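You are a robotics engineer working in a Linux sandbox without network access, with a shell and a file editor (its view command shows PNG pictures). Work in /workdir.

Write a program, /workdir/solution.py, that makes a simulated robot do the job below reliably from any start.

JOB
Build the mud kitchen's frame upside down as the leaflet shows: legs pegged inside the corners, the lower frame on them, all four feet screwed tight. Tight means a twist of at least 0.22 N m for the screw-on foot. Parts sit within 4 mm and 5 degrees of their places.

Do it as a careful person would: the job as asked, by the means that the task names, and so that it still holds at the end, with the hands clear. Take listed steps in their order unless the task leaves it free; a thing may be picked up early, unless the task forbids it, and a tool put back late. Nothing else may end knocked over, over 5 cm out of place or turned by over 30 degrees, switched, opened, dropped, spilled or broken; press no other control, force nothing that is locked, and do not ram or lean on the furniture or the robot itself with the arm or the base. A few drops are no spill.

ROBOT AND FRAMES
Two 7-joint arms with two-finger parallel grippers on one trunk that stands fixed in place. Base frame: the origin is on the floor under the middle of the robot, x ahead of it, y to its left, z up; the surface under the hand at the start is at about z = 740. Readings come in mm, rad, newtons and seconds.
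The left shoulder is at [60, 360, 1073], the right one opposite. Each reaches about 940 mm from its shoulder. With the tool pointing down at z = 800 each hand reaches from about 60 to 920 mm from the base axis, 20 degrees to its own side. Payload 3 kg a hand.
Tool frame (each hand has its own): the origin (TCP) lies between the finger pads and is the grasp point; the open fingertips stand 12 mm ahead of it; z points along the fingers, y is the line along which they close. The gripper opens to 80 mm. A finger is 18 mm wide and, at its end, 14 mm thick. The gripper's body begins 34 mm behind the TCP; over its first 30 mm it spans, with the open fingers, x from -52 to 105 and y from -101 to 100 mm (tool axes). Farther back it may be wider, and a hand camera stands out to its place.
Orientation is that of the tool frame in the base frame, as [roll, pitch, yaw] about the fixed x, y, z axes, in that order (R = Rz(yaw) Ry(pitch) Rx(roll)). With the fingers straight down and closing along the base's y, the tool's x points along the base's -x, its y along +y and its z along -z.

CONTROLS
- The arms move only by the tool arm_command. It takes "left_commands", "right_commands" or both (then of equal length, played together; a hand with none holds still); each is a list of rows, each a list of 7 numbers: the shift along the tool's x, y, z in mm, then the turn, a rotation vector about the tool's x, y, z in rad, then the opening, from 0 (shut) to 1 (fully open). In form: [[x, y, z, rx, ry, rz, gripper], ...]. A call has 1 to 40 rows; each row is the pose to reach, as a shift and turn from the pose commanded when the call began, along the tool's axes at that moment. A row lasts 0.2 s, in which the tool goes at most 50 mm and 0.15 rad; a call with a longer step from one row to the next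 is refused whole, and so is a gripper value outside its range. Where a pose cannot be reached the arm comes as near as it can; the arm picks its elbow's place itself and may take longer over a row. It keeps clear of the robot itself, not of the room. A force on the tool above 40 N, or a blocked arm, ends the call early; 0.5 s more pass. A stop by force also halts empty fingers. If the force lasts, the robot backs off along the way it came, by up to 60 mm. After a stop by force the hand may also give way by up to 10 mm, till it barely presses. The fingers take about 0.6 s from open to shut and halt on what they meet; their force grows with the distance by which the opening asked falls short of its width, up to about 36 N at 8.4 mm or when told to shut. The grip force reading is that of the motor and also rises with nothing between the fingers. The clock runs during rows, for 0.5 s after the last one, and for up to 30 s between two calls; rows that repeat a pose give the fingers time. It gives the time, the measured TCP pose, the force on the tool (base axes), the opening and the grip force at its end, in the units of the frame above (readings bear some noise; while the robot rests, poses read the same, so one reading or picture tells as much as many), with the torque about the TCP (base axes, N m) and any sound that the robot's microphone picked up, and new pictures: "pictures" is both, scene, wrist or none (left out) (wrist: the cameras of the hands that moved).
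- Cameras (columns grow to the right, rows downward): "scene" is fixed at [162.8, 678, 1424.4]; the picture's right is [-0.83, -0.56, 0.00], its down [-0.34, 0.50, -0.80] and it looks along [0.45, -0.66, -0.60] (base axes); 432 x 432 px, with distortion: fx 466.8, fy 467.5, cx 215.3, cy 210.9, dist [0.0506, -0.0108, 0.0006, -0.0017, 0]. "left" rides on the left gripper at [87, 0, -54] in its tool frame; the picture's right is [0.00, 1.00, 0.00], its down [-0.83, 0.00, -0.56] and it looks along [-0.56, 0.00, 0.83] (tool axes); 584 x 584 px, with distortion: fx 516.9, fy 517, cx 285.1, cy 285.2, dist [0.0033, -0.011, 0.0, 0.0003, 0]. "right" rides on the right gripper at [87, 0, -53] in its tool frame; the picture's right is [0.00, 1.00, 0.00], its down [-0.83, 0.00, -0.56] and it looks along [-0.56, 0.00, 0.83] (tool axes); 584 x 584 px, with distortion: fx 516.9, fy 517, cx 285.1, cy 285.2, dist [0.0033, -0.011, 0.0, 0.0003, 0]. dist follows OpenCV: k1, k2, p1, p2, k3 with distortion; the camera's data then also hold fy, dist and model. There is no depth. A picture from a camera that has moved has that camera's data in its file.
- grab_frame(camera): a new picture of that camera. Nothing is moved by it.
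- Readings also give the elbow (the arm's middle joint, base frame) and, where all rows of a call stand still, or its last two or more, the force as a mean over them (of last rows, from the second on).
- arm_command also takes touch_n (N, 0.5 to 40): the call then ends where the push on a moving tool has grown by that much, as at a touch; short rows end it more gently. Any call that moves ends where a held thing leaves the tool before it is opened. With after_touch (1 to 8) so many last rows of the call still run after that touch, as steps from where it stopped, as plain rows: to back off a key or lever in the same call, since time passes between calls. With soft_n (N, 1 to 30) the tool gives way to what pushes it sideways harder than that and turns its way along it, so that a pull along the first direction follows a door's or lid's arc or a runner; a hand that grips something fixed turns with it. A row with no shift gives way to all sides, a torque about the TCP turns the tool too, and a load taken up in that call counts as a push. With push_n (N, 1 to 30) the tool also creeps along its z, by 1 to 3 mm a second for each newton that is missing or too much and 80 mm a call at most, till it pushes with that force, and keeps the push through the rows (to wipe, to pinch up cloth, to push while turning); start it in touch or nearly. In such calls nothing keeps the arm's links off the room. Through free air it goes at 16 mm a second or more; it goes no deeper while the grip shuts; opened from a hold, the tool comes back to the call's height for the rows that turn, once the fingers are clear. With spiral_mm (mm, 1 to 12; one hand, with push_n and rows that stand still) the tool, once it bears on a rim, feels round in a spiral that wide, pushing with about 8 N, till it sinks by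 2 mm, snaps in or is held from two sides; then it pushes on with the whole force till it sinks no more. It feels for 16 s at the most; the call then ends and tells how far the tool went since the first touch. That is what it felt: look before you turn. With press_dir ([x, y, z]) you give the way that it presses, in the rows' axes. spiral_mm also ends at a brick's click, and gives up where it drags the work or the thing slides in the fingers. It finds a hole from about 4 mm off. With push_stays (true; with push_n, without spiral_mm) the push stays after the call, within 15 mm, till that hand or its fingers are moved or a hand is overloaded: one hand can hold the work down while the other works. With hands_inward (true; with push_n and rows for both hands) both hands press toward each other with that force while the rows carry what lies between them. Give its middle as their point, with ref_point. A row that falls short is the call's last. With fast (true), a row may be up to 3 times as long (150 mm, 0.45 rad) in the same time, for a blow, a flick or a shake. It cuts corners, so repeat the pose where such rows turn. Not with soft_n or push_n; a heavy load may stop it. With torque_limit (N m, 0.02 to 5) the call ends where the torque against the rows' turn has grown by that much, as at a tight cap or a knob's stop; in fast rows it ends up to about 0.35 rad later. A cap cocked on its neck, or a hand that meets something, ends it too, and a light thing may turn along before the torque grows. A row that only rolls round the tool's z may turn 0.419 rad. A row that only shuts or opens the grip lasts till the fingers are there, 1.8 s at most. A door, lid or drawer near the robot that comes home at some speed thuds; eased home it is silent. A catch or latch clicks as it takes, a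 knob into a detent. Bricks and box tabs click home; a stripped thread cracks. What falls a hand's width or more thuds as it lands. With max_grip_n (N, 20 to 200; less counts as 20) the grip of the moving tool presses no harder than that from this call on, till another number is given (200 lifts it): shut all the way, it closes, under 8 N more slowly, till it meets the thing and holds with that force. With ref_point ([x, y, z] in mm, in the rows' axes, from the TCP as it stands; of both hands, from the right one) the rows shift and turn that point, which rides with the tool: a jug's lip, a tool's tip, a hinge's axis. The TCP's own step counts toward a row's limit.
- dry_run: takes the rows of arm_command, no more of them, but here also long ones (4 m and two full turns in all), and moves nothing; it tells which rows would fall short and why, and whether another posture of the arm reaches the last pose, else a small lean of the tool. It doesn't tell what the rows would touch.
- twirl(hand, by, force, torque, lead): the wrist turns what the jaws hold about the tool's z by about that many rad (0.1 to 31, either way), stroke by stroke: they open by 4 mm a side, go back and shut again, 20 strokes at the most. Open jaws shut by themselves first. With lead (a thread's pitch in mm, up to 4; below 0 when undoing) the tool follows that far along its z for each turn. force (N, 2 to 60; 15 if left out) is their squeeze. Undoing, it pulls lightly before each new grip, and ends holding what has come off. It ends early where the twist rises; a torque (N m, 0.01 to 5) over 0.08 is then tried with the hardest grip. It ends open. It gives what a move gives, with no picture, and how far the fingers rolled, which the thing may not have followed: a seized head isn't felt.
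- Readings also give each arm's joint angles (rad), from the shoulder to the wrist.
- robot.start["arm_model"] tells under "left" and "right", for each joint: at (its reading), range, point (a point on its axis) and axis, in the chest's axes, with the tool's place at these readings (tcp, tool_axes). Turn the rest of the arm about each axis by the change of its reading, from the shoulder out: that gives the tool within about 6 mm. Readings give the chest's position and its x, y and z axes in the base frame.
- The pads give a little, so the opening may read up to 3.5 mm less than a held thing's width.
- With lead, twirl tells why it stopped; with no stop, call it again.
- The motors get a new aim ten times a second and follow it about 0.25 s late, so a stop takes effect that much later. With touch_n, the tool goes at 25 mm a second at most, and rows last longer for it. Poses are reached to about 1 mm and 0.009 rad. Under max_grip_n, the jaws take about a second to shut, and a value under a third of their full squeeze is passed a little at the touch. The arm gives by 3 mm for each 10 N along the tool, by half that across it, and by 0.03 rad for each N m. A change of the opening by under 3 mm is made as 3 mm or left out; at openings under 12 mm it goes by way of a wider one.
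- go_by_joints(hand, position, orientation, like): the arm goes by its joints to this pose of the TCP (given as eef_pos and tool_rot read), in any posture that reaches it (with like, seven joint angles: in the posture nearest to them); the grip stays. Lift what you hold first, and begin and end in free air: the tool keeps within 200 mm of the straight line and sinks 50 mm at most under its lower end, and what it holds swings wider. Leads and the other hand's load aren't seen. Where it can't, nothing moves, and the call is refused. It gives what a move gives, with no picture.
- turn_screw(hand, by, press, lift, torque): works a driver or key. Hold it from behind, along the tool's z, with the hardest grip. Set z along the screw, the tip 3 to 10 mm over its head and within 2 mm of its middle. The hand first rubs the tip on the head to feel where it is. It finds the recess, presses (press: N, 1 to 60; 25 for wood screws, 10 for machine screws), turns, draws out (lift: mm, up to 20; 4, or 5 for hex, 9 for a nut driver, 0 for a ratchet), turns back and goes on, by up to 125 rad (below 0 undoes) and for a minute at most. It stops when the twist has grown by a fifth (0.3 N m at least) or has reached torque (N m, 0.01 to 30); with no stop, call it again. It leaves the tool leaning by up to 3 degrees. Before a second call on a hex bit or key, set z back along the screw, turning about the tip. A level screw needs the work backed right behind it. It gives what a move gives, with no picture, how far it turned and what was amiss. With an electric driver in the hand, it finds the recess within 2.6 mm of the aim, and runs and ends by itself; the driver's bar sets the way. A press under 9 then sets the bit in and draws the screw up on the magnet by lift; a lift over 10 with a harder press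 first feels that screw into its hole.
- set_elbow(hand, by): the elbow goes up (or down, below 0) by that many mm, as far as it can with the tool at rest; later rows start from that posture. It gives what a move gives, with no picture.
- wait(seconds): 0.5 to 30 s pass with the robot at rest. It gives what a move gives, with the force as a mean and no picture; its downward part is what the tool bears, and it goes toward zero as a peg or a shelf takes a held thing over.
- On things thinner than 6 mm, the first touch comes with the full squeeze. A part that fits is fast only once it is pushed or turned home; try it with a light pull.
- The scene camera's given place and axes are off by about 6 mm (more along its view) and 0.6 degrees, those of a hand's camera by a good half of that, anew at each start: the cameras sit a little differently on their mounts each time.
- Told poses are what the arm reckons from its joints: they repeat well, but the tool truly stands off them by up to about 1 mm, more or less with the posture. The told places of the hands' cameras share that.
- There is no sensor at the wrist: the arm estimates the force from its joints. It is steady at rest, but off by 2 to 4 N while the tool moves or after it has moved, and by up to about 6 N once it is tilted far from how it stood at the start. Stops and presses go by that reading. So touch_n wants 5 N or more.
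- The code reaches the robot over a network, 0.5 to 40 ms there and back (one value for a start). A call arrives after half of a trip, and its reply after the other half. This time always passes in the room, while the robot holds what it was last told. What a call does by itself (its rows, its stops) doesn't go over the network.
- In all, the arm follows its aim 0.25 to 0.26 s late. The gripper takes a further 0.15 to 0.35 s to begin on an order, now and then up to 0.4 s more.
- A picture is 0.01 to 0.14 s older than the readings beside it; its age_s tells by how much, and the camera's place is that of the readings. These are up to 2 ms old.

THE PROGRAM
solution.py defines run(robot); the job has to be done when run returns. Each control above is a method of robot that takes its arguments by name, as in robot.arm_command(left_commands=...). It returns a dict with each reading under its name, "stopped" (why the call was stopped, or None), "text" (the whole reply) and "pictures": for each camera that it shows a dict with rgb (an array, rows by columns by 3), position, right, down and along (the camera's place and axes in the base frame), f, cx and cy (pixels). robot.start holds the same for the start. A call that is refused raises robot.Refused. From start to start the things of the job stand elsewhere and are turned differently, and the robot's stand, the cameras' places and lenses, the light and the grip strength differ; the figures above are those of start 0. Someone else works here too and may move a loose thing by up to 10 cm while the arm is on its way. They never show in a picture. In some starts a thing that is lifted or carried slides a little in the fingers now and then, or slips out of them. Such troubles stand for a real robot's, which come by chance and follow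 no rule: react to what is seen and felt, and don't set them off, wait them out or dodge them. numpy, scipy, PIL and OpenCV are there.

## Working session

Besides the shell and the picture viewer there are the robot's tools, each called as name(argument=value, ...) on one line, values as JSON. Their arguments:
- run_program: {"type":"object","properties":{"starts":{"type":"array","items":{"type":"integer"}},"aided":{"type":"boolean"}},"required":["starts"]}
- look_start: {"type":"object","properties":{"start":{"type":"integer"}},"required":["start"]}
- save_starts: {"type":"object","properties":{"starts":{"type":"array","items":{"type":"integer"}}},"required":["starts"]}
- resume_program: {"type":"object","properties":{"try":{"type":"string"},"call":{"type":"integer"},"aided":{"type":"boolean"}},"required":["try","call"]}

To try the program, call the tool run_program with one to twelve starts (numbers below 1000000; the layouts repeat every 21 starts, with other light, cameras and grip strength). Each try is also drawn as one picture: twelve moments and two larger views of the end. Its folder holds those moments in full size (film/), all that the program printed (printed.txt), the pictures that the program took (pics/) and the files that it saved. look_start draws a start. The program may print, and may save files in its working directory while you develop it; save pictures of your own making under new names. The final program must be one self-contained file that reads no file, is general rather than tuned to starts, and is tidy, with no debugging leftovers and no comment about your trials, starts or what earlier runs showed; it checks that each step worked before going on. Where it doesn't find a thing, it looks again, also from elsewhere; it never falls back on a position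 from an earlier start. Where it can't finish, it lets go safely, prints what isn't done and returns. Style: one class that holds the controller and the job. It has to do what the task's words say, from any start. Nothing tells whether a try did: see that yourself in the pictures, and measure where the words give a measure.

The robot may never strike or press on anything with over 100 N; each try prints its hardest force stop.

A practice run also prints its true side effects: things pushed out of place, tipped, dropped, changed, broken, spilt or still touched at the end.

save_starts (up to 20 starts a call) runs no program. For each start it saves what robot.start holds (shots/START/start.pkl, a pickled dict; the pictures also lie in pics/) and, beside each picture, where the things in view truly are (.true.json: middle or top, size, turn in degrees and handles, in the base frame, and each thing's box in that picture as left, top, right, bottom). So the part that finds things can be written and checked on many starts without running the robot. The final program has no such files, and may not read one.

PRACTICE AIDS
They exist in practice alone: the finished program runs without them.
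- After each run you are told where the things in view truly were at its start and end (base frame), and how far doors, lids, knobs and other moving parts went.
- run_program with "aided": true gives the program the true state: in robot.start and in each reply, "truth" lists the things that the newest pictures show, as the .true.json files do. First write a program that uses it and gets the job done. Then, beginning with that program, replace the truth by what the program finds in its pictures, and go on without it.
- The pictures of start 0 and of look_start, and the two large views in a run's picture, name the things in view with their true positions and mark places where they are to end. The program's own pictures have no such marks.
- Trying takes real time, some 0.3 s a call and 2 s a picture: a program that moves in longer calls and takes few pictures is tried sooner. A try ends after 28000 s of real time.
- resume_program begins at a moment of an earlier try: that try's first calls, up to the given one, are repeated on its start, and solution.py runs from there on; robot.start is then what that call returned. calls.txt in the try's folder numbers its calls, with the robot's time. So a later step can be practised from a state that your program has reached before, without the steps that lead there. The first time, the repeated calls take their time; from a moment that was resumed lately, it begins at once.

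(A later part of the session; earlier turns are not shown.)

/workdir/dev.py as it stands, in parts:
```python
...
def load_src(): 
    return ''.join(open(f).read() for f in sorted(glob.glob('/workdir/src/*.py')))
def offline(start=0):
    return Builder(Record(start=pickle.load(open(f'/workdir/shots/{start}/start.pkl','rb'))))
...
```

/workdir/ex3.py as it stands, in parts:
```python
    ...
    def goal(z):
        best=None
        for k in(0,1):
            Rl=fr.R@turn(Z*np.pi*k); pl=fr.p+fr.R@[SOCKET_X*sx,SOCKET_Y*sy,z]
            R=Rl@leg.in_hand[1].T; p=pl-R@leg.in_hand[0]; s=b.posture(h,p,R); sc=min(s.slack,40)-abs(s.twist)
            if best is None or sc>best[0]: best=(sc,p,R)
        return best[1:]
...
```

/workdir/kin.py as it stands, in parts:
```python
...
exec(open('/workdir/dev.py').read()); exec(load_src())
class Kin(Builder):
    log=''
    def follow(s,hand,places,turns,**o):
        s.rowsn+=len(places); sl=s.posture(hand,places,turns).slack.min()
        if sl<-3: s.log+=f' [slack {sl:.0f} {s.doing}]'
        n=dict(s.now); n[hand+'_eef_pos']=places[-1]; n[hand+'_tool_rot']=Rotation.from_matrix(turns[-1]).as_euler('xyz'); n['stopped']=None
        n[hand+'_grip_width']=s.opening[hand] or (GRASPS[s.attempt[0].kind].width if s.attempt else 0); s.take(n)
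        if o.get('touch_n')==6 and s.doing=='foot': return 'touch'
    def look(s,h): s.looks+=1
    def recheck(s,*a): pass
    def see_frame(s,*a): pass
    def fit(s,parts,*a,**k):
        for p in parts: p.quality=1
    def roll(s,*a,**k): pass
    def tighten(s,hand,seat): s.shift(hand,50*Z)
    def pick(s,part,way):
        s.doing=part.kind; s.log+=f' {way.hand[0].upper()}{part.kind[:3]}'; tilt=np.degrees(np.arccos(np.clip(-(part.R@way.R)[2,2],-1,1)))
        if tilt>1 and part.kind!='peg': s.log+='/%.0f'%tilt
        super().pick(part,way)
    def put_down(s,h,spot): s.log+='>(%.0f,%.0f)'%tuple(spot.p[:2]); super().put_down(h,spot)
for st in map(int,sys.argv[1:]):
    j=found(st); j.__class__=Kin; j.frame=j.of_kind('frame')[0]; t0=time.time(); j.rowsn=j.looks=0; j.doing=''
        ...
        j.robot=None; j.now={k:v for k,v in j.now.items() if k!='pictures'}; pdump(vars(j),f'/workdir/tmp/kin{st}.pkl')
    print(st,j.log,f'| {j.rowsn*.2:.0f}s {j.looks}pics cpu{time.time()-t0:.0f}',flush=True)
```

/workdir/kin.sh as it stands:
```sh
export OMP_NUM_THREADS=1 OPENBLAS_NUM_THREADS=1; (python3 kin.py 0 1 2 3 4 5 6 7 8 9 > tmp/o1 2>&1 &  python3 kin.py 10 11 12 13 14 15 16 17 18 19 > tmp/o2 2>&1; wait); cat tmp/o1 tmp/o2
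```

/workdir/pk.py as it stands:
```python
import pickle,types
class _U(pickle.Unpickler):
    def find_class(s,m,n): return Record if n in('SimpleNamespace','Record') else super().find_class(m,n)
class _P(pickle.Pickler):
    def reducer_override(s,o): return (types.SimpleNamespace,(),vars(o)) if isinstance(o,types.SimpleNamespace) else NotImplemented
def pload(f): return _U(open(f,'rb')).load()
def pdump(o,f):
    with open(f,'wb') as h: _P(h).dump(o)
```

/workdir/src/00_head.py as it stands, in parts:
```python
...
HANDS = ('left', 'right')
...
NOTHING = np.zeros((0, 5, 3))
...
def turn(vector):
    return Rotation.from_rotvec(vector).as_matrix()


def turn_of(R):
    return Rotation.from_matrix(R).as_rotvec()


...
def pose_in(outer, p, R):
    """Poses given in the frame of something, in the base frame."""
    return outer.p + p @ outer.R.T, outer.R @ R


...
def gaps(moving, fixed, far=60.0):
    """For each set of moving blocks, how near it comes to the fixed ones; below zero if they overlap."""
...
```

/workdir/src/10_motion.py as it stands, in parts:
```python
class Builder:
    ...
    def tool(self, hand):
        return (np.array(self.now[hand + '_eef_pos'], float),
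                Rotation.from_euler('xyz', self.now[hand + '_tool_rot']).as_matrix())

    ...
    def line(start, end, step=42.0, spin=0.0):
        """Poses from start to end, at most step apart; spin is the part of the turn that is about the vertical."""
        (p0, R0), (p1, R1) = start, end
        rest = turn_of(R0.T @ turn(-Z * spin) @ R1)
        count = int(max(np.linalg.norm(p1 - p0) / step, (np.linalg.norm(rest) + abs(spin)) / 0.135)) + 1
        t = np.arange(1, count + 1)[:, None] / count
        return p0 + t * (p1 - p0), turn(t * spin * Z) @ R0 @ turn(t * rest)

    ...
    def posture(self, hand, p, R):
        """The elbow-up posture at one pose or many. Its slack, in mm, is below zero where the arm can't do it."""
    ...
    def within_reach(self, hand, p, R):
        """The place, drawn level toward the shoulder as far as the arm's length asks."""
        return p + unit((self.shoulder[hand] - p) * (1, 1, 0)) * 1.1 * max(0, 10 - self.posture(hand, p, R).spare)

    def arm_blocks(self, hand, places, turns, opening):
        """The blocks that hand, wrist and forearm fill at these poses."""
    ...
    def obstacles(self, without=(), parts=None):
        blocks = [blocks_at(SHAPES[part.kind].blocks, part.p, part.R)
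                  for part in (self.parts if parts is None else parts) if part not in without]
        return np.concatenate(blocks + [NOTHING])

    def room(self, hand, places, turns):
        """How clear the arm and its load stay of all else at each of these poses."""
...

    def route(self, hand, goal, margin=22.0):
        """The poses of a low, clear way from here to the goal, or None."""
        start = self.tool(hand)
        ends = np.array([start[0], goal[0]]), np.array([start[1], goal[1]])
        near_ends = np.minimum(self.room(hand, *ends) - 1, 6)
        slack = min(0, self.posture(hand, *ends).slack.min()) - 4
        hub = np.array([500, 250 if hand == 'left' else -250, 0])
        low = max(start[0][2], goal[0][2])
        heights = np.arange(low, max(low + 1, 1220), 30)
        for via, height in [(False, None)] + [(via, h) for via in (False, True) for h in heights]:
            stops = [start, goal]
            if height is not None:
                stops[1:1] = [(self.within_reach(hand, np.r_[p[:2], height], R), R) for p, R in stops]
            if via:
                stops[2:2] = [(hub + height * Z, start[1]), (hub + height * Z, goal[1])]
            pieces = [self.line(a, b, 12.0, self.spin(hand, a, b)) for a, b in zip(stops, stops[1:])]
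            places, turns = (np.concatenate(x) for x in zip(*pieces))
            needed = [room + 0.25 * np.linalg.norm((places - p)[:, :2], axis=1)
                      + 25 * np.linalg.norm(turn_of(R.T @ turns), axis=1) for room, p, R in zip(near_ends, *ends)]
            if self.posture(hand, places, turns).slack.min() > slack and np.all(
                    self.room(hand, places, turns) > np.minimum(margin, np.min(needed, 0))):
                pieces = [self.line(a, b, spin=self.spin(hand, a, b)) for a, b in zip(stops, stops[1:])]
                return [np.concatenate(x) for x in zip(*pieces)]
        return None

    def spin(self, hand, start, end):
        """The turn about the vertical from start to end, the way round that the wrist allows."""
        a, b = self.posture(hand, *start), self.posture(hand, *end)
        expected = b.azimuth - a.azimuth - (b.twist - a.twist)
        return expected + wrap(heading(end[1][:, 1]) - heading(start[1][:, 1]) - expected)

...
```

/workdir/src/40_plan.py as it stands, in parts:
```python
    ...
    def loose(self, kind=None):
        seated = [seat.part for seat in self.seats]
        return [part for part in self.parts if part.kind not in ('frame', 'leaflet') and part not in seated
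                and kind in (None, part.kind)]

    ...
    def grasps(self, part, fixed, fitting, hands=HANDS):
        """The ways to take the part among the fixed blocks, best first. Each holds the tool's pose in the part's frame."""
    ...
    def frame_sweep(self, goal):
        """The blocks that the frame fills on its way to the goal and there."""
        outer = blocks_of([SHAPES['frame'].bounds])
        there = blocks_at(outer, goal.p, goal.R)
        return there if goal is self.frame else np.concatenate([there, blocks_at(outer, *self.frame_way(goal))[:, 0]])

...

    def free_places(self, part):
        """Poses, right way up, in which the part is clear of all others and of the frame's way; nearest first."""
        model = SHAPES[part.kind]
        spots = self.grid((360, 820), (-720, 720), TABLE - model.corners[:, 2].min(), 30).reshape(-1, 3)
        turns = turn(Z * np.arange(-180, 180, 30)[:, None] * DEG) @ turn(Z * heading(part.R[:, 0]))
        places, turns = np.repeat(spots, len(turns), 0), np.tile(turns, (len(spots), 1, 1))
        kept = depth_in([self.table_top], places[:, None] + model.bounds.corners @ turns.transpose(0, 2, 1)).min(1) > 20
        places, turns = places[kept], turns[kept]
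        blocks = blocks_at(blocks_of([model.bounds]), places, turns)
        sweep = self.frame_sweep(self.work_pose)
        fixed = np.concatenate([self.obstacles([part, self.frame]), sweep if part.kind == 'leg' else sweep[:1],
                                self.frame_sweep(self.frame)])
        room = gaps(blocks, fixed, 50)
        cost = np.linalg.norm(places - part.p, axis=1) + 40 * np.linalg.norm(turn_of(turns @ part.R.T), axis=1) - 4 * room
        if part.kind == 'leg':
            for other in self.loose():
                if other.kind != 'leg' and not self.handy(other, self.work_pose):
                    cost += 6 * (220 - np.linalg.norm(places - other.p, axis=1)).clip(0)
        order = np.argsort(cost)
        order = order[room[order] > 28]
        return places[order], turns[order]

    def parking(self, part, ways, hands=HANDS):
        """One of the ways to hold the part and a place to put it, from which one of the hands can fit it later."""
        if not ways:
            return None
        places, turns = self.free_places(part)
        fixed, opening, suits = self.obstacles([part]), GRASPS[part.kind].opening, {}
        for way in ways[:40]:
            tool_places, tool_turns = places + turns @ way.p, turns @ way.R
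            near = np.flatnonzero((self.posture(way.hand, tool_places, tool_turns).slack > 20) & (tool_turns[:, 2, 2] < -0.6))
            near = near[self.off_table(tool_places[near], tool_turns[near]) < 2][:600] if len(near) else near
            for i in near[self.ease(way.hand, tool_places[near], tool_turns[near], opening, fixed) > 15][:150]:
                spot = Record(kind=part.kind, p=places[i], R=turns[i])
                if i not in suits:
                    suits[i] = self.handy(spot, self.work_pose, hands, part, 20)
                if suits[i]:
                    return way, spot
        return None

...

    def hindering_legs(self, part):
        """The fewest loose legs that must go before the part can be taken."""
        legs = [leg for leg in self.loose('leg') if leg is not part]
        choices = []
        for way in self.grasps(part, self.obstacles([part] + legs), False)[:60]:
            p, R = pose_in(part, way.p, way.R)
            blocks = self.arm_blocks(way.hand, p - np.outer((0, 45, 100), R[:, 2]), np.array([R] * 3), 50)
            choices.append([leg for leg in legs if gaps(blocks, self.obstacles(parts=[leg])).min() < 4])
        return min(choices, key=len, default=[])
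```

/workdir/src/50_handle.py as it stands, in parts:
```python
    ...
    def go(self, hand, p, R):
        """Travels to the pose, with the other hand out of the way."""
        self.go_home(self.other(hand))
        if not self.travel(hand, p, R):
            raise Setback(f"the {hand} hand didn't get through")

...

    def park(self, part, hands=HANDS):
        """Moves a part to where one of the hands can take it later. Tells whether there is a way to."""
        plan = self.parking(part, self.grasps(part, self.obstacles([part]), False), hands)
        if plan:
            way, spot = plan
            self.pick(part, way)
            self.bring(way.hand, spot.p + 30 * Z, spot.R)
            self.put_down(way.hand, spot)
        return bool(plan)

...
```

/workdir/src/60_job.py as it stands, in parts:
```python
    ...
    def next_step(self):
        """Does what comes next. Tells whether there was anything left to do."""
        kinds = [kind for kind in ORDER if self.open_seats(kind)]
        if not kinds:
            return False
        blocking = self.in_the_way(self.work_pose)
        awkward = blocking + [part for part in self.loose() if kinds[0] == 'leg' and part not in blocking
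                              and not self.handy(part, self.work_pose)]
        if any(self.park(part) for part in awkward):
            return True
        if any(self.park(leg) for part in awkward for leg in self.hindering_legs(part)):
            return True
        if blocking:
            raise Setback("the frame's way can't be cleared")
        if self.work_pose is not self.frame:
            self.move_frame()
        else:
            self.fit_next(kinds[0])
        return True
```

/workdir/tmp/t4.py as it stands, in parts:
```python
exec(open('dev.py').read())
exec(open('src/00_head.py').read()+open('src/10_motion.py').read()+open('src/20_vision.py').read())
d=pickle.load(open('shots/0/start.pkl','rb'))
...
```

```bash
cd /workdir; sed -n '/#301 /,/#339 /p' runs/022_start0/log.txt | cut -c1-135; python3 - <<'E'
exec(open('/workdir/dev.py').read()); exec(load_src())
for n in (303,314,495):
    f=sorted(glob.glob('/workdir/runs/022_start0/v*.pkl'),key=lambda f:abs(int(f[-8:-4])-n))[0]
    rec,parts,mount=pload(f); print(f[-9:],[(t['name'][:9],t['centre'],t['yaw']) for t in rec['truth'] if 'leg' in t['name'] or 'frame' in t['name']], mount)
E
```

```text
 #301 446s go_home<look_at r n13 p[400.1, -599.6, 1200.6] F[0.4, -0.4, -0.9] w79.5   
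 #302 450s look_at<measure_span l n15 p[662.7, 68.0, 1121.7] F[-0.6, 0.2, -0.7] w79.5   
 #303 look l look_at<measure_span<fit_next
    fit frame [ 659.96 -122.39  739.76] d[-0.92  0.59 -0.04] r[-0.    0.    0.16] q0.89 n262
    fit leg [571.08  25.62 749.75] d[ 0.16 -0.16 -0.  ] r[ 0.04  0.33 -0.84] q0.88 n123
    fit leg [747.94  26.4  749.73] d[ 0.03 -0.04 -0.  ] r[ 0.01 -0.03  0.11] q0.94 n121
PICK short rail left [536.2  216.24 748.89] tilt 0 ease 30
 #304 454s go<hover l n14 p[484.3, 212.2, 864.4] F[-1.0, 0.5, 1.0] w41.7   
 #305 look l hover<pick<pick
    fit short rail [536.12 216.   748.86] d[-0.08 -0.24 -0.03] r[-0.    0.02 -0.04] q0.94 n152
 #306 455s go<pick l n2 p[508.1, 212.6, 794.8] F[-1.4, -0.3, -0.5] w41.7   
 #307 456s pick<pick l n1 p[508.6, 214.1, 775.0] F[-1.1, 1.0, -0.7] w41.7   
 #308 457s pick<pick l n3 p[508.8, 213.6, 754.7] F[-1.6, 0.6, 0.3] w41.7 {'touch_n': 12}  
 #309 459s set_jaws<pick l n1 p[508.7, 213.8, 754.7] F[-1.0, 0.0, 0.4] w29.4 {'max_grip_n': 200}  
 #310 460s pick<pick l n3 p[508.9, 213.4, 786.5] F[-1.3, 0.3, -1.3] w29.4   
 #311 look l check_load<pick<pick
    fit short rail [536.53 215.43 780.61] d[ 0.23 -0.19  0.01] r[-0.03 -0.05  0.07] q0.83 n59
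    fit short rail [536.54 215.38 780.64] d[ 0.24 -0.24  0.03] r[-0.54 -0.13  0.06] q0.83 n59
 #312 463s go<bring l n13 p[610.7, -4.7, 980.1] F[-0.7, 0.0, 0.5] w29.4   
 #313 look l check_load<bring<fit_rail
    fit short rail [638.75  -5.45 975.76] d[ 0.07 -0.51  0.05] r[-0.02 -0.28 -0.04] q0.77 n57
    fit short rail [638.74  -5.49 976.06] d[ 0.06 -0.54  0.34] r[-0.34 -0.5  -0.06] q0.73 n56
    fit leg [570.46  24.82 749.75] d[-0.61 -0.8  -0.  ] r[-0.03 -0.03  0.54] q0.98 n84
 #314 464s carry<fit_rail l n2 p[631.8, 25.3, 970.6] F[-1.1, 0.2, -0.1] w29.4   
 #315 465s carry<engages l n1 p[631.9, 26.2, 961.5] F[-0.3, -1.3, -0.2] w29.4   
 #316 466s engages<fit_rail l n4 p[631.6, 26.3, 951.2] F[-0.6, 0.3, 0.6] w29.4 {'touch_n': 6}  
 #317 look l check_load<engages<fit_rail
    fit short rail [659.76  26.17 946.8 ] d[ 0.11  0.35 -0.04] r[-0.01  0.02  0.01] q0.73 n56
    fit short rail [659.75  26.15 946.62] d[ 0.11  0.34 -0.21] r[-0.27  0.15  0.  ] q0.77 n57
 #318 467s carry<engages l n1 p[630.9, 25.7, 951.7] F[-0.5, 0.4, -1.3] w29.4   
 #319 468s engages<fit_rail l n4 p[630.9, 25.6, 945.8] F[-0.4, -0.2, 0.1] w29.4 {'touch_n': 6} STOP stopped in row 4 (left hand): the f
 #320 look l check_load<engages<fit_rail
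    fit short rail [659.32  25.18 941.39] d[ 0.26 -0.29 -0.01] r[-0.    0.24  0.05] q0.80 n58
    fit short rail [659.32  25.18 941.28] d[ 0.25 -0.29 -0.12] r[0.09 0.33 0.05] q0.73 n56
 #321 469s carry<engages l n1 p[630.6, 23.5, 952.0] F[-1.2, 0.9, -1.3] w29.4   
 #322 470s engages<fit_rail l n1 p[630.7, 23.3, 952.1] F[-1.2, 0.9, -1.3] w29.4   
 #323 471s engages<fit_rail l n4 p[630.4, 22.8, 947.4] F[0.4, 0.6, 0.1] w29.4 {'touch_n': 6} STOP stopped in row 4 (left hand): the for
 #324 look l check_load<engages<fit_rail
    fit short rail [658.63  22.75 942.95] d[-0.2   0.47 -0.16] r[-0.    0.38  0.04] q0.97 n63
    fit short rail [658.63  22.74 942.31] d[-0.21  0.45 -0.79] r[0.08 0.82 0.03] q0.97 n63
 #325 472s carry<engages l n1 p[630.4, 27.8, 952.0] F[-1.5, -0.6, -0.4] w29.4   
 #326 473s engages<fit_rail l n4 p[630.6, 27.8, 946.0] F[-0.7, 0.0, 1.0] w29.4 {'touch_n': 6} STOP stopped in row 4 (left hand): the fo
 #327 look l check_load<engages<fit_rail
    fit short rail [658.89  27.54 941.77] d[ 0.01 -0.3  -0.09] r[-0.01  0.23 -0.13] q0.87 n60
    fit short rail [658.88  27.48 941.36] d[ 0.   -0.35 -0.5 ] r[-0.36  0.49 -0.16] q0.87 n60
 #328 474s carry<engages l n1 p[627.6, 26.0, 951.6] F[-0.2, 0.4, -0.8] w29.4   
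 #329 476s engages<fit_rail l n4 p[628.7, 25.6, 946.6] F[-0.3, 0.1, 0.2] w29.4 {'touch_n': 6} STOP stopped in row 4 (left hand): the fo
 #330 look l check_load<engages<fit_rail
    fit short rail [657.02  25.46 942.4 ] d[ 0.02  0.2  -0.06] r[-0.01 -0.03  0.07] q0.80 n58
    fit short rail [657.02  25.45 942.23] d[ 0.02  0.19 -0.22] r[-0.07  0.08  0.07] q0.80 n58
 #331 476s carry<engages l n1 p[631.7, 25.3, 952.5] F[-2.5, 0.9, -0.9] w29.4   
 #332 477s engages<fit_rail l n1 p[633.1, 25.2, 951.7] F[-2.4, 0.6, -0.1] w29.4   
 #333 478s engages<fit_rail l n4 p[633.4, 25.0, 941.4] F[0.2, 0.2, -0.6] w29.4 {'touch_n': 6}  
 #334 look l check_load<engages<fit_rail
    fit short rail [661.42  24.83 937.17] d[-0.31 -0.06 -0.09] r[-0.01 -0.01 -0.05] q0.83 n59
    fit short rail [661.42  24.79 936.91] d[-0.31 -0.1  -0.35] r[-0.24  0.17 -0.08] q0.83 n59
 #335 480s carry<fit_rail l n3 p[633.4, 25.3, 938.2] F[-1.8, 1.4, 0.6] w29.4 {'touch_n': 7} STOP stopped in row 3 (left hand): the forc
 #336 481s set_jaws<let_go l n1 p[633.6, 25.2, 938.3] F[-0.8, 0.4, 0.6] w42.3   
 #337 482s let_go<fit_rail l n3 p[633.1, 25.6, 993.1] F[0.2, 0.5, -1.3] w42.3   
 #338 483s look_at<inspect l n3 p[589.0, 25.8, 1106.0] F[-1.8, -0.1, 0.2] w80.1   
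 #339 look l look_at<inspect<inspect
v0303.pkl [('upturned ', [660.0, -122.0, 773.0], -90.0), ('pine leg', [749.0, 27.0, 849.0], -90.0), ('pine leg', [749.0, -270.0, 849.0], -90.0), ('pine leg', [572.0, -270.0, 849.0], -90.0), ('pine leg', [572.0, 26.0, 849.0], -90.0)] {'left': array([ 2.18, -1.36,  1.96,  0.  , -0.  ,  0.  ]), 'right': array([ 0.31,  0.03, -2.65,  0.  ,  0.01, -0.  ])}
v0313.pkl [('upturned ', [660.0, -122.0, 773.0], -90.0), ('pine leg', [749.0, 27.0, 849.0], -90.0), ('pine leg', [749.0, -270.0, 849.0], -90.0), ('pine leg', [572.0, -270.0, 849.0], -90.0), ('pine leg', [572.0, 26.0, 849.0], -90.0)] {'left': array([ 2.18, -1.36,  1.96,  0.  , -0.  ,  0.  ]), 'right': array([ 0.31,  0.03, -2.65,  0.  ,  0.01, -0.  ])}
v0495.pkl [('upturned ', [660.0, -121.0, 773.0], -90.0), ('pine leg', [749.0, 27.0, 849.0], -90.0), ('pine leg', [749.0, -270.0, 850.0], -92.0), ('pine leg', [571.0, -270.0, 849.0], -92.0), ('pine leg', [572.0, 28.0, 850.0], -90.0)] {'left': array([ 2.18, -1.36,  1.96,  0.  , -0.  ,  0.  ]), 'right': array([ 0.31,  0.03, -2.65,  0.  ,  0.01, -0.  ])}
```

```bash
cd /workdir; sed -n '/#340 /,/INSPECT/p' runs/022_start11/log.txt | cut -c1-125; grep -E "^INSPECT" runs/022_start11/log.txt | head -8 | cut -c1-100; grep -A2 -E "push_peg" runs/022_start0/log.txt | grep touch | cut -c1-140
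```

```text
 #340 look l check_load<bring<fit_rail
    fit short rail [568.47  47.23 976.39] d[ 0.02 -0.27 -0.12] r[-0.01 -0.2   0.02] q0.77 n56
    fit short rail [568.47  47.37 975.71] d[ 0.02 -0.12 -0.8 ] r[0.16 0.24 0.11] q0.80 n57
    fit leg [504.52  81.98 749.64] d[ 0.3   0.13 -0.  ] r[-0.02 -0.02  0.34] q0.96 n51
 #341 480s carry<fit_rail l n2 p[564.0, 77.0, 969.9] F[-0.7, 1.4, -0.6] w29.6   
 #342 481s carry<engages l n1 p[565.1, 78.7, 963.2] F[-0.8, 0.4, -0.1] w29.6   
 #343 482s engages<fit_rail l n1 p[565.2, 77.8, 962.8] F[-0.8, 1.0, 0.3] w29.6   
 #344 483s engages<fit_rail l n4 p[565.2, 77.4, 951.5] F[-0.3, 0.1, 0.9] w29.6 {'touch_n': 6}  
 #345 look l check_load<engages<fit_rail
    fit short rail [592.65  74.78 946.37] d[ 0.08  0.11 -0.09] r[ 0.03  0.2  -0.03] q0.73 n56
    fit short rail [592.65  74.93 945.66] d[ 0.08  0.26 -0.8 ] r[0.13 0.69 0.07] q0.77 n57
 #346 484s carry<engages l n1 p[564.2, 78.4, 953.9] F[0.3, -0.6, 1.0] w29.6   
 #347 484s engages<fit_rail l n1 p[564.7, 77.4, 953.4] F[0.1, -0.1, 1.0] w29.6   
 #348 485s engages<fit_rail l n1 p[564.2, 78.4, 953.4] F[0.4, 0.3, 1.1] w29.6   
 #349 486s engages<fit_rail l n4 p[564.5, 78.0, 943.3] F[1.2, -1.3, 3.8] w29.6 {'touch_n': 6}  
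 #350 look l check_load<engages<fit_rail
    fit short rail [590.5   75.43 937.93] d[-1.44 -0.01 -0.13] r[ 0.16  2.18 -0.19] q0.53 n52
    fit short rail [590.34  75.57 936.84] d[-1.59  0.14 -1.22] r[ 0.39  2.97 -0.11] q0.63 n55
 #351 488s carry<fit_rail l n3 p[565.3, 77.8, 940.8] F[0.4, -0.9, 1.2] w29.6 {'touch_n': 7} STOP stopped in row 3 (left hand)
 #352 489s carry<fit_rail l n3 p[564.6, 78.1, 941.2] F[0.2, -0.4, 2.5] w29.6 {'touch_n': 7} STOP stopped in row 3 (left hand)
 #353 490s carry<fit_rail l n3 p[564.5, 77.8, 941.3] F[-0.1, -0.7, 3.0] w29.6 {'touch_n': 7} STOP stopped in row 3 (left hand
 #354 492s set_jaws<let_go l n1 p[563.2, 78.0, 941.3] F[-0.5, -1.3, 1.7] w41.6   
 #355 493s let_go<fit_rail l n3 p[562.6, 78.8, 996.3] F[0.1, -0.3, 0.0] w41.6   
 #356 494s look_at<inspect l n3 p[520.7, 75.0, 1105.9] F[0.0, 0.0, 0.0] w79.6   
 #357 look l look_at<inspect<inspect
    fit frame [580.13 -72.89 739.8 ] d[-0.22  0.12 -0.03] r[-0.    0.01 -0.2 ] q0.90 n123
    fit short rail [590.74  75.62 932.78] d[-1.53  0.4   4.06] r[0.43 2.18 0.86] q0.53 n124
INSPECT short rail [-148.5    0.   189. ] [-1.55  0.27  4.06] [0.25 2.21 0.86] 0.5277777777777778
INSPECT leg [148.5  88.5  10. ] [2.67 0.76 1.35] [ 0.15 -0.69  0.59] 0.8571428571428571
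INSPECT leg [-148.5   88.5   10. ] [ 0.54  0.17 -1.37] [ 0.02 -0.26 -0.  ] 0.8142857142857143
INSPECT leg [-148.5  -88.5   10. ] [-0.33  0.21 -0.67] [-0.17 -0.2  -0.39] 0.8142857142857143
INSPECT leg [148.5 -88.5  10. ] [ 0.04  2.73 -1.94] [0.51 0.1  0.79] 0.9290780141843972
INSPECT peg [-180.   -88.5   40. ] [-0.82  1.93 -0.37] [-0.02  0.02 -0.06] 0.44642857142857145
INSPECT peg [-180.    88.5   40. ] [-0.84 -1.32 -1.44] [ 0.01  0.08 -0.2 ] 0.5735294117647058
INSPECT peg [180.  -88.5  40. ] [-0.56  0.16  0.01] [-0.01 -0.1   0.01] 0.4642857142857143
INSPECT peg [180.   88.5  40. ] [-0.65  1.48  0.25] [-0.01 -0.11 -0.04] 0.42857142857142855
 #173 266s push_peg<fit_peg r n7 p[573.8, -338.1, 788.6] F[-0.7, -4.0, 0.8] w0.0 {'touch_n': 15}  
 #197 304s push_peg<fit_peg l n8 p[749.1, 98.5, 787.7] F[-0.6, 4.6, -0.2] w0.0 {'touch_n': 15}  
 #220 333s push_peg<fit_peg l n8 p[572.9, 97.1, 788.5] F[-0.6, 4.2, 0.9] w0.0 {'touch_n': 15}  
 #244 370s push_peg<fit_peg r n7 p[749.3, -341.5, 788.4] F[-0.3, -4.4, 0.5] w0.0 {'touch_n': 15}  
```

```bash
cd /workdir; cat > tmp/dbg_route.py <<'E'
exec(open('/workdir/dev.py').read()); exec(load_src())
import kinlib
E
sed -i 's/^for st in map(int,sys.argv\[1:\]):/for st in map(int,sys.argv[1:] if __name__=="__main__" else []):/' kin.py
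python3 - <<'E'
import re
s=open('/workdir/kin.py').read()
s=s.replace("    def look(s,h)","    def go(s,hand,p,R):\n        s.goal=(hand,p,R); super().go(hand,p,R)\n    def look(s,h)")
open('/workdir/kin.py','w').write(s)
E
export OMP_NUM_THREADS=1 OPENBLAS_NUM_THREADS=1; (python3 kin.py 6 8 5 > tmp/o1 2>&1 &  python3 kin.py 9 14 > tmp/o2 2>&1; wait); cat tmp/o1 tmp/o2
cat > tmp/dbg_route.py <<'E'
exec(open('/workdir/dev.py').read()); exec(load_src())
for st in sys.argv[1:]:
    j=offline(0); vars(j).update(pload(f'/workdir/tmp/kin{st}.pkl'))
    hand,p,R=j.goal; p0,R0=j.tool(hand)
    print(st,hand,p0,R0[:,2],R0[:,0],'->',p,R[:,2],R[:,0])
    ends=np.array([p0,p]),np.array([R0,R]); po=j.posture(hand,*ends); print(' slack',po.slack,'twist',po.twist,'room',j.room(hand,*ends))
    for h in (max(p0[2],p[2])+60,1000,1100):
        stops=[(p0,R0)]+[(j.within_reach(hand,np.r_[q[:2],h],Q),Q) for q,Q in zip(*ends)]+[(p,R)]
        out=[]
        for a,b in zip(stops,stops[1:]):
            P,T=j.line(a,b,12.,j.spin(hand,a,b)); out.append('%.0f/%.0f'%(j.posture(hand,P,T).slack.min(),j.room(hand,P,T).min()))
        print('  ',round(h),stops[1][0],out)
E
python3 tmp/dbg_route.py 6 8 9 14
```

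```text
6  Lfoo/15>(780,600) Rfoo/15>(720,-270) Lfra>(640,40) Lfoo/30 !!! the left hand didn't get through <genexpr>>park>bring>go>go | 47s 14pics cpu5
8  Rfoo/30>(780,-540) Lleg>(780,570) Lfoo/30>(780,330) Rfra>(600,20) Lfoo/30 !!! the left hand didn't get through <genexpr>>park>bring>go>go | 58s 18pics cpu7
5  Lfoo>(750,330) Lfoo/15>(780,540) Rfoo/15>(780,-390) Rfoo/15>(720,-540) Lleg/30 Lleg/15 Rleg Rleg Lpeg Lpeg Rpeg Rpeg Llon Rlon Rsho Lsho Lfoo Lfoo Rfoo Rfoo | 353s 96pics cpu9
9  Lfoo/30>(570,330) Rfoo>(720,-330) Lleg>(540,240) Lfoo/30 !!! the left hand didn't get through <genexpr>>park>bring>go>go | 51s 14pics cpu8
14  Rleg/45>(810,-510) Rfoo/30>(720,-420) Rleg !!! the right hand didn't get through <genexpr>>park>pick>pick>hover>go>go | 26s 8pics cpu6
6 left [858.64  40.86 789.64] [ 0.5  -0.01 -0.87] [ 0.87 -0.01  0.5 ] -> [690.   630.   787.58] [ 0.43 -0.26 -0.87] [ 0.74 -0.44  0.5 ]
 slack [10.52 75.32] twist [ 2.64 -1.71] room [19.2 30. ]
   850 [858.64  40.86 849.64] ['12/24', '-28/-43', '60/30']
   1000 [ 858.64   40.86 1000.  ] ['13/25', '-43/44', '16/30']
   1100 [ 853.88   42.77 1100.  ] ['10/25', '-66/60', '-12/30']
8 left [820.62  -4.53 789.64] [ 0.5   0.03 -0.87] [0.86 0.05 0.5 ] -> [660.   570.   787.52] [ 0.45 -0.22 -0.87] [ 0.77 -0.39  0.5 ]
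 slack [22.4 62.4] twist [ 2.43 -1.75] room [25.01 28.13]
   850 [820.62  -4.53 849.64] ['24/30', '-7/-5', '41/28']
   1000 [ 820.62   -4.53 1000.  ] ['25/31', '-22/60', '-15/28']
   1100 [ 820.62   -4.53 1100.  ] ['16/31', '-49/60', '-45/28']
9 left [763.21 257.44 789.64] [ 0.3  -0.4  -0.87] [ 0.51 -0.7   0.5 ] -> [780.   450.   787.63] [ 0.3  -0.4  -0.87] [ 0.51 -0.7   0.5 ]
 slack [20.16 86.24] twist [-1.89 -1.67] room [18.49 30.  ]
   850 [763.21 257.44 849.64] ['4/18', '9/11', '75/30']
   1000 [ 763.21  257.44 1000.  ] ['-38/18', '-33/45', '37/30']
   1100 [ 763.21  257.44 1100.  ] ['-64/18', '-59/60', '11/30']
14 right [ 692.3  -438.57  864.22] [ 0.42  0.28 -0.87] [0.72 0.48 0.5 ] -> [ 780.27 -316.85 1018.  ] [ 0. -0. -1.] [-0.98 -0.2  -0.  ]
 slack [ 3.16 60.17] twist [ 1.95 -0.15] room [35.72 60.  ]
   1078 [ 692.3  -438.57 1078.  ] ['-70/36', '-43/60', '47/60']
   1000 [ 692.3  -438.57 1000.  ] ['-47/36', '-20/48', '60/58']
   1100 [ 692.3  -438.57 1100.  ] ['-76/36', '-49/60', '40/60']
```

```bash
cd /workdir; python3 - <<'E'
s=open('src/10_motion.py').read()
a=s.index("    def route(self"); b=s.index("    def spin(self")
s=s[:a]+'''    def detours(self, hand, start, goal):
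        """Lists of poses that lead from start to goal, the low and direct ones first."""
        yield [start, goal]
        low = max(start[0][2], goal[0][2])
        tilted = min(start[1][2, 2], goal[1][2, 2]) > -0.99 or max(start[1][2, 2], goal[1][2, 2]) > -0.99
        for by_hub, height in itertools.product((False, True), np.arange(low, max(low + 1, 1220), 30)):
            for righted in (False, True) if tilted else (False,):
                rise, fall = ([(np.r_[p[:2], min(height, p[2] + 40)], R)] * righted for p, R in (start, goal))
                turns = [turn(np.cross(R[:, 2], -Z)) @ R if righted else R for _, R in (start, goal)]
                tops = [(self.within_reach(hand, np.r_[p[:2], height], R), R) for p, R in zip((start[0], goal[0]), turns)]
                hub = [(np.array([500, 250 if hand == 'left' else -250, height]), R) for R in turns] * by_hub
                yield [start, *rise, tops[0], *hub, tops[1], *fall, goal]

    def route(self, hand, goal):
        """The poses of a clear way from here to the goal, or None. Only near its ends may it be tight."""
        def poses(stops, step):
            pieces = [self.line(a, b, step, self.spin(hand, a, b)) for a, b in zip(stops, stops[1:])]
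            return [np.concatenate(x) for x in zip(*pieces)]

        start, narrow = self.tool(hand), None
        ends = np.array([start[0], goal[0]]), np.array([start[1], goal[1]])
        near_ends = np.minimum(self.room(hand, *ends) - 1, 6)
        slack = min(0, self.posture(hand, *ends).slack.min()) - 4
        for stops in self.detours(hand, start, goal):
            places, turns = poses(stops, 12.0)
            if self.posture(hand, places, turns).slack.min() > slack:
                needed = np.min([room + 0.25 * np.linalg.norm((places - p)[:, :2], axis=1)
                                 + 25 * np.linalg.norm(turn_of(R.T @ turns), axis=1)
                                 for room, p, R in zip(near_ends, *ends)], 0)
                room = self.room(hand, places, turns)
                if np.all(room > np.minimum(needed, 22)):
                    return poses(stops, 42.0)
                if narrow is None and np.all(room > np.minimum(needed, 9)):
                    narrow = poses(stops, 25.0)
        return narrow

'''+s[b:]
s=s.replace("tilted = min(start[1][2, 2], goal[1][2, 2]) > -0.99 or max(start[1][2, 2], goal[1][2, 2]) > -0.99","tilted = max(start[1][2, 2], goal[1][2, 2]) > -0.99")
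open('src/10_motion.py','w').write(s)

s=open('src/40_plan.py').read()
s=s.replace('''    def free_places(self, part):
        """Poses, right way up, in which the part is clear of all others and of the frame's way; nearest first."""''','''    def free_places(self, part, reserved):
        """Poses, right way up, clear of all else, of the frame's way and of the reserved blocks; nearest first."""''')
s=s.replace("self.frame_sweep(self.frame)])\n        room","self.frame_sweep(self.frame), reserved])\n        room")
s=s.replace("def parking(self, part, ways, hands=HANDS):","def parking(self, part, ways, hands, reserved):").replace("self.free_places(part)\n","self.free_places(part, reserved)\n")
a=s.index("    def hindering_legs")
s=s[:a]+'''    def hindering_legs(self, part):
        """The fewest loose legs that must go before the part can be taken, and the blocks that the arm needs then."""
        legs = [leg for leg in self.loose('leg') if leg is not part]
        choices = []
        for way in self.grasps(part, self.obstacles([part] + legs), False)[:60]:
            p, R = pose_in(part, way.p, way.R)
            blocks = self.arm_blocks(way.hand, p - np.outer((0, 45, 100), R[:, 2]), np.array([R] * 3), 50)
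            choices.append(([leg for leg in legs if gaps(blocks, self.obstacles(parts=[leg])).min() < 4],
                            np.concatenate(blocks)))
        return min(choices, key=lambda choice: len(choice[0]), default=([], NOTHING))
'''
open('src/40_plan.py','w').write(s)
s=open('src/50_handle.py').read()
s=s.replace("def park(self, part, hands=HANDS):","def park(self, part, hands=HANDS, reserved=NOTHING):").replace("False), hands)\n","False), hands, reserved)\n")
open('src/50_handle.py','w').write(s)
s=open('src/60_job.py').read()
s=s.replace('''        if any(self.park(leg) for part in awkward for leg in self.hindering_legs(part)):
''','''        if any(self.park(leg, reserved=room) for legs, room in map(self.hindering_legs, awkward) for leg in legs):
''')
open('src/60_job.py','w').write(s)
E
sed -i 's/Rleg Rleg/RR/' /dev/null; python3 - <<'E'
s=open('/workdir/kin.py').read()
s=s.replace("    print(st,j.log,","    j.log=re.sub(r'( [LR](peg|lon|sho)){8}',' ..',j.log)\n    print(st,j.log,").replace("class Kin(","import re\nclass Kin(")
s=s.replace("s.log+=f' {way.hand[0].upper()}{part.kind[:3]}';","s.log+=f' {way.hand[0].upper()}{part.kind[:3]}'; s.src=part.p;").replace("s.log+='>(%.0f,%.0f)'%tuple(spot.p[:2])","s.log+='(%.0f,%.0f>%.0f,%.0f)'%(*s.src[:2]/10,*spot.p[:2]/10)")
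open('/workdir/kin.py','w').write(s)
E
time bash kin.sh
```

```text
0  Lfoo(49,-23>45,-21) Lfoo/30(78,14>78,18) Rfra(68,-17>66,-12) Rleg Lleg/15 Lleg Rleg .. Rfoo Rfoo Lfoo Lfoo | 347s 92pics cpu10
1  Rleg(76,-20>78,-51) Rleg(78,-27>69,-54) Lleg(69,15>72,45) Rsho(66,-32>63,-39) Lpeg(58,26>57,21) Lpeg(55,-22>57,51) Lleg(72,28>66,51) Llon/15(94,42>81,42) !!! the frame's way can't be cleared  | 88s 32pics cpu11
2  Rfoo/30(61,-16>69,-27) Rfoo/30(80,-11>81,-27) Lfoo(60,28>60,60) Rfra(63,8>62,6) Lleg Lleg Lleg Rleg .. Rfoo Lfoo Lfoo Rfoo | 363s 96pics cpu10
3  Rfoo/15(89,-35>69,-57) Lleg/15(81,16>78,12) Lleg/45(94,19>81,42) Lfra(67,-10>60,-12) Lleg Lleg/15 Rleg Rleg .. Rfoo Rfoo Lfoo Lfoo | 356s 96pics cpu10
4  Rleg/15(80,-12>81,-39) Lsho(70,17>78,39) Rfoo/15(52,11>48,12) Lfra(56,-6>68,6) Rleg Rleg Lleg Lleg Rpeg Lpeg Lpeg Rpeg [slack -15 peg] [slack -4 peg] Rlon Llon Lsho Rsho Rfoo Rfoo Lfoo Lfoo | 355s 96pics cpu13
5  Lfoo(72,31>75,33) Lfoo/15(86,27>78,54) Rfoo/15(84,-10>78,-39) Rfoo/15(82,-16>72,-54) Lleg/30 Lleg/15 Rleg Rleg .. Lfoo Lfoo Rfoo Rfoo | 353s 96pics cpu10
6  Lfoo/15(76,30>78,60) Rfoo/15(72,-24>72,-27) Lfra(65,4>64,4) Lfoo/30 !!! the left hand didn't get through <genexpr>>park>bring>go>go | 47s 14pics cpu6
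7  Rleg(61,-16>63,-27) Rfoo/15(46,-14>42,-36) Rleg(75,-13>81,-39) Rfoo/15(85,-18>81,-48) Lfra(62,7>58,2) Rleg Lleg Rleg Lleg .. Rfoo Lfoo Rfoo [slack -3 foot] Lfoo | 372s 100pics cpu10
8  Rfoo/30(79,-27>78,-54) Lleg(77,34>78,57) Lfoo/30(77,27>78,33) Rfra(63,1>60,2) Lfoo/30 !!! the left hand didn't get through <genexpr>>park>bring>go>go | 58s 18pics cpu7
9  Lfoo/30(41,-14>57,33) Rfoo(72,-24>72,-33) Lleg(63,25>72,48) Lfoo/30 !!! the left hand didn't get through <genexpr>>park>bring>go>go | 52s 14pics cpu8
10  Lfoo(59,12>60,15) Rfoo/30(86,-49>81,-51) Rfoo/15(42,2>42,36) Rleg(77,-34>72,-51) Rfoo/15(77,-29>66,-57) Rleg Rleg Lleg Lleg .. Lfoo Rfoo Lfoo Rfoo | 371s 100pics cpu11
11  Lfoo/30(66,18>66,24) Rleg(71,-31>75,-60) Rfoo(77,-30>81,-42) Rleg/15 Lleg/15 Rleg Rleg .. Lfoo Lfoo Rfoo Rfoo | 338s 92pics cpu9
12  Rfoo(65,-30>66,-48) Rfra(59,-1>60,-2) Rleg/15 Lleg/30 Lfoo/15(83,7>72,42) Lleg Lleg .. Rfoo Lfoo Rfoo Lfoo | 342s 92pics cpu9
13  Lpeg(45,24>54,33) Rleg/15(80,-1>81,-48) Rfoo/15(82,-9>72,-30) Lleg(81,19>81,30) Lfoo/15(82,9>57,45) Rleg Lleg Lleg Rleg .. Rfoo Lfoo Lfoo Rfoo/30(84,-20>81,-27) Rfoo | 400s 104pics cpu12
14  Rleg/45(94,-31>81,-51) Rfoo/30(69,-31>72,-42) Rleg(81,-31>81,-42) Rfoo(82,-20>69,-60) Lleg/30 Rleg Rleg Lleg/15 .. Rfoo Rfoo Lfoo Lfoo | 351s 96pics cpu9
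15  Lfoo/15(70,13>69,42) Lfoo/15(85,22>81,42) Rleg/15 Lleg/15 Rleg/15 Lleg .. Rfoo Lfoo Lfoo Rfoo | 336s 88pics cpu8
16  Rleg(49,15>75,-18) Lfoo(78,6>78,21) Lleg Rleg Rleg Rleg Lpeg Lpeg Rpeg Rpeg [slack -12 peg] Rlon Llon Lsho Rsho Lfoo Lfoo Rfoo Rfoo | 330s 88pics cpu9
17  Lleg(64,15>72,21) Rfoo(55,-29>72,-39) Rfoo(64,-35>63,-39) Lfra(65,-6>64,-6) Lleg Rleg Lleg Rleg .. Rfoo Rfoo Lfoo Lfoo | 346s 96pics cpu9
18  Lleg(71,11>72,18) Rfoo/15(82,-36>60,-42) Rleg(62,-34>51,-45) Rfoo/15(74,-31>81,-51) Lfra(65,-12>66,-8) Rleg/15 Lleg Lleg Rleg Lpeg Lpeg Rpeg Rpeg [slack -4 peg] Rlon Llon Lsho Rsho Rfoo Lfoo Lfoo Rfoo | 354s 100pics cpu10
19  Lfoo/15(59,22>45,15) Lfra(60,-4>60,-2) Rleg Lleg Rleg Lleg .. Rfoo Rfoo Lfoo Lfoo | 339s 88pics cpu9sed: couldn't edit /dev/null: not a regular file

real	1m35.680s
user	3m4.920s
sys	0m0.588s
```

```bash
cd /workdir; cat > tmp/dbg_route.py <<'E'
exec(open('/workdir/dev.py').read()); exec(load_src())
for st in sys.argv[1:]:
    j=offline(0); vars(j).update(pload(f'/workdir/tmp/kin{st}.pkl'))
    hand,p,R=j.goal; p0,R0=j.tool(hand)
    print(st,hand,p0,R0[:,2],R0[:,0],'->',p,R[:,2],R[:,0])
    for i,stops in enumerate(j.detours(hand,(p0,R0),(p,R))):
        if i in (6,14,22,46):
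            out=[]
            for a,b in zip(stops,stops[1:]):
                P,T=j.line(a,b,12.,j.spin(hand,a,b)); out.append('%.0f/%.0f'%(j.posture(hand,P,T).slack.min(),j.room(hand,P,T).min()))
            print('  ',[s[0].round().tolist() for s in stops[2:-2]],out)
E
python3 tmp/dbg_route.py 6 8 9
```

```text
6 left [858.64  40.86 789.64] [ 0.5  -0.01 -0.87] [ 0.87 -0.01  0.5 ] -> [690.   630.   787.58] [ 0.43 -0.26 -0.87] [ 0.74 -0.44  0.5 ]
   [[791.0, 68.0, 850.0], [690.0, 630.0, 850.0]] ['12/24', '17/28', '-68/-19', '-45/53', '67/30']
   [[784.0, 71.0, 970.0], [690.0, 630.0, 970.0]] ['12/24', '17/38', '-70/27', '-65/53', '67/30']
   [[759.0, 81.0, 1090.0], [690.0, 630.0, 1090.0]] ['12/24', '15/39', '-71/60', '-69/53', '67/30']
   [[780.0, 72.0, 1000.0], [500.0, 250.0, 1000.0], [500.0, 250.0, 1000.0], [690.0, 630.0, 1000.0]] ['12/24', '16/38', '28/60', '26/60', '-70/60', '-66/53', '67/30']
8 left [820.62  -4.53 789.64] [ 0.5   0.03 -0.87] [0.86 0.05 0.5 ] -> [660.   570.   787.52] [ 0.45 -0.22 -0.87] [ 0.77 -0.39  0.5 ]
   [[771.0, 19.0, 850.0], [660.0, 570.0, 850.0]] ['24/30', '15/41', '-111/-2', '-86/22', '50/28']
   [[764.0, 22.0, 970.0], [660.0, 570.0, 970.0]] ['24/30', '15/47', '-112/42', '-107/31', '50/28']
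   [[739.0, 34.0, 1090.0], [660.0, 570.0, 1090.0]] ['24/30', '14/48', '-114/60', '-112/31', '50/28']
   [[760.0, 25.0, 1000.0], [500.0, 250.0, 1000.0], [500.0, 250.0, 1000.0], [660.0, 570.0, 1000.0]] ['24/30', '15/48', '26/50', '49/60', '-113/60', '-109/31', '50/28']
9 left [763.21 257.44 789.64] [ 0.3  -0.4  -0.87] [ 0.51 -0.7   0.5 ] -> [810.   450.   787.63] [-0.05  0.5  -0.87] [-0.09  0.86  0.5 ]
   [[763.0, 257.0, 850.0], [810.0, 450.0, 850.0]] ['9/18', '-115/1', '-72/-24', '35/1', '30/16']
   [[763.0, 257.0, 970.0], [810.0, 450.0, 970.0]] ['9/18', '-116/14', '-73/36', '35/9', '30/16']
   [[763.0, 257.0, 1090.0], [807.0, 450.0, 1090.0]] ['9/18', '-117/17', '-74/60', '14/12', '30/16']
   [[763.0, 257.0, 1000.0], [500.0, 250.0, 1000.0], [500.0, 250.0, 1000.0], [810.0, 450.0, 1000.0]] ['9/18', '-116/15', '-95/50', '-56/60', '31/50', '33/11', '30/16']
```

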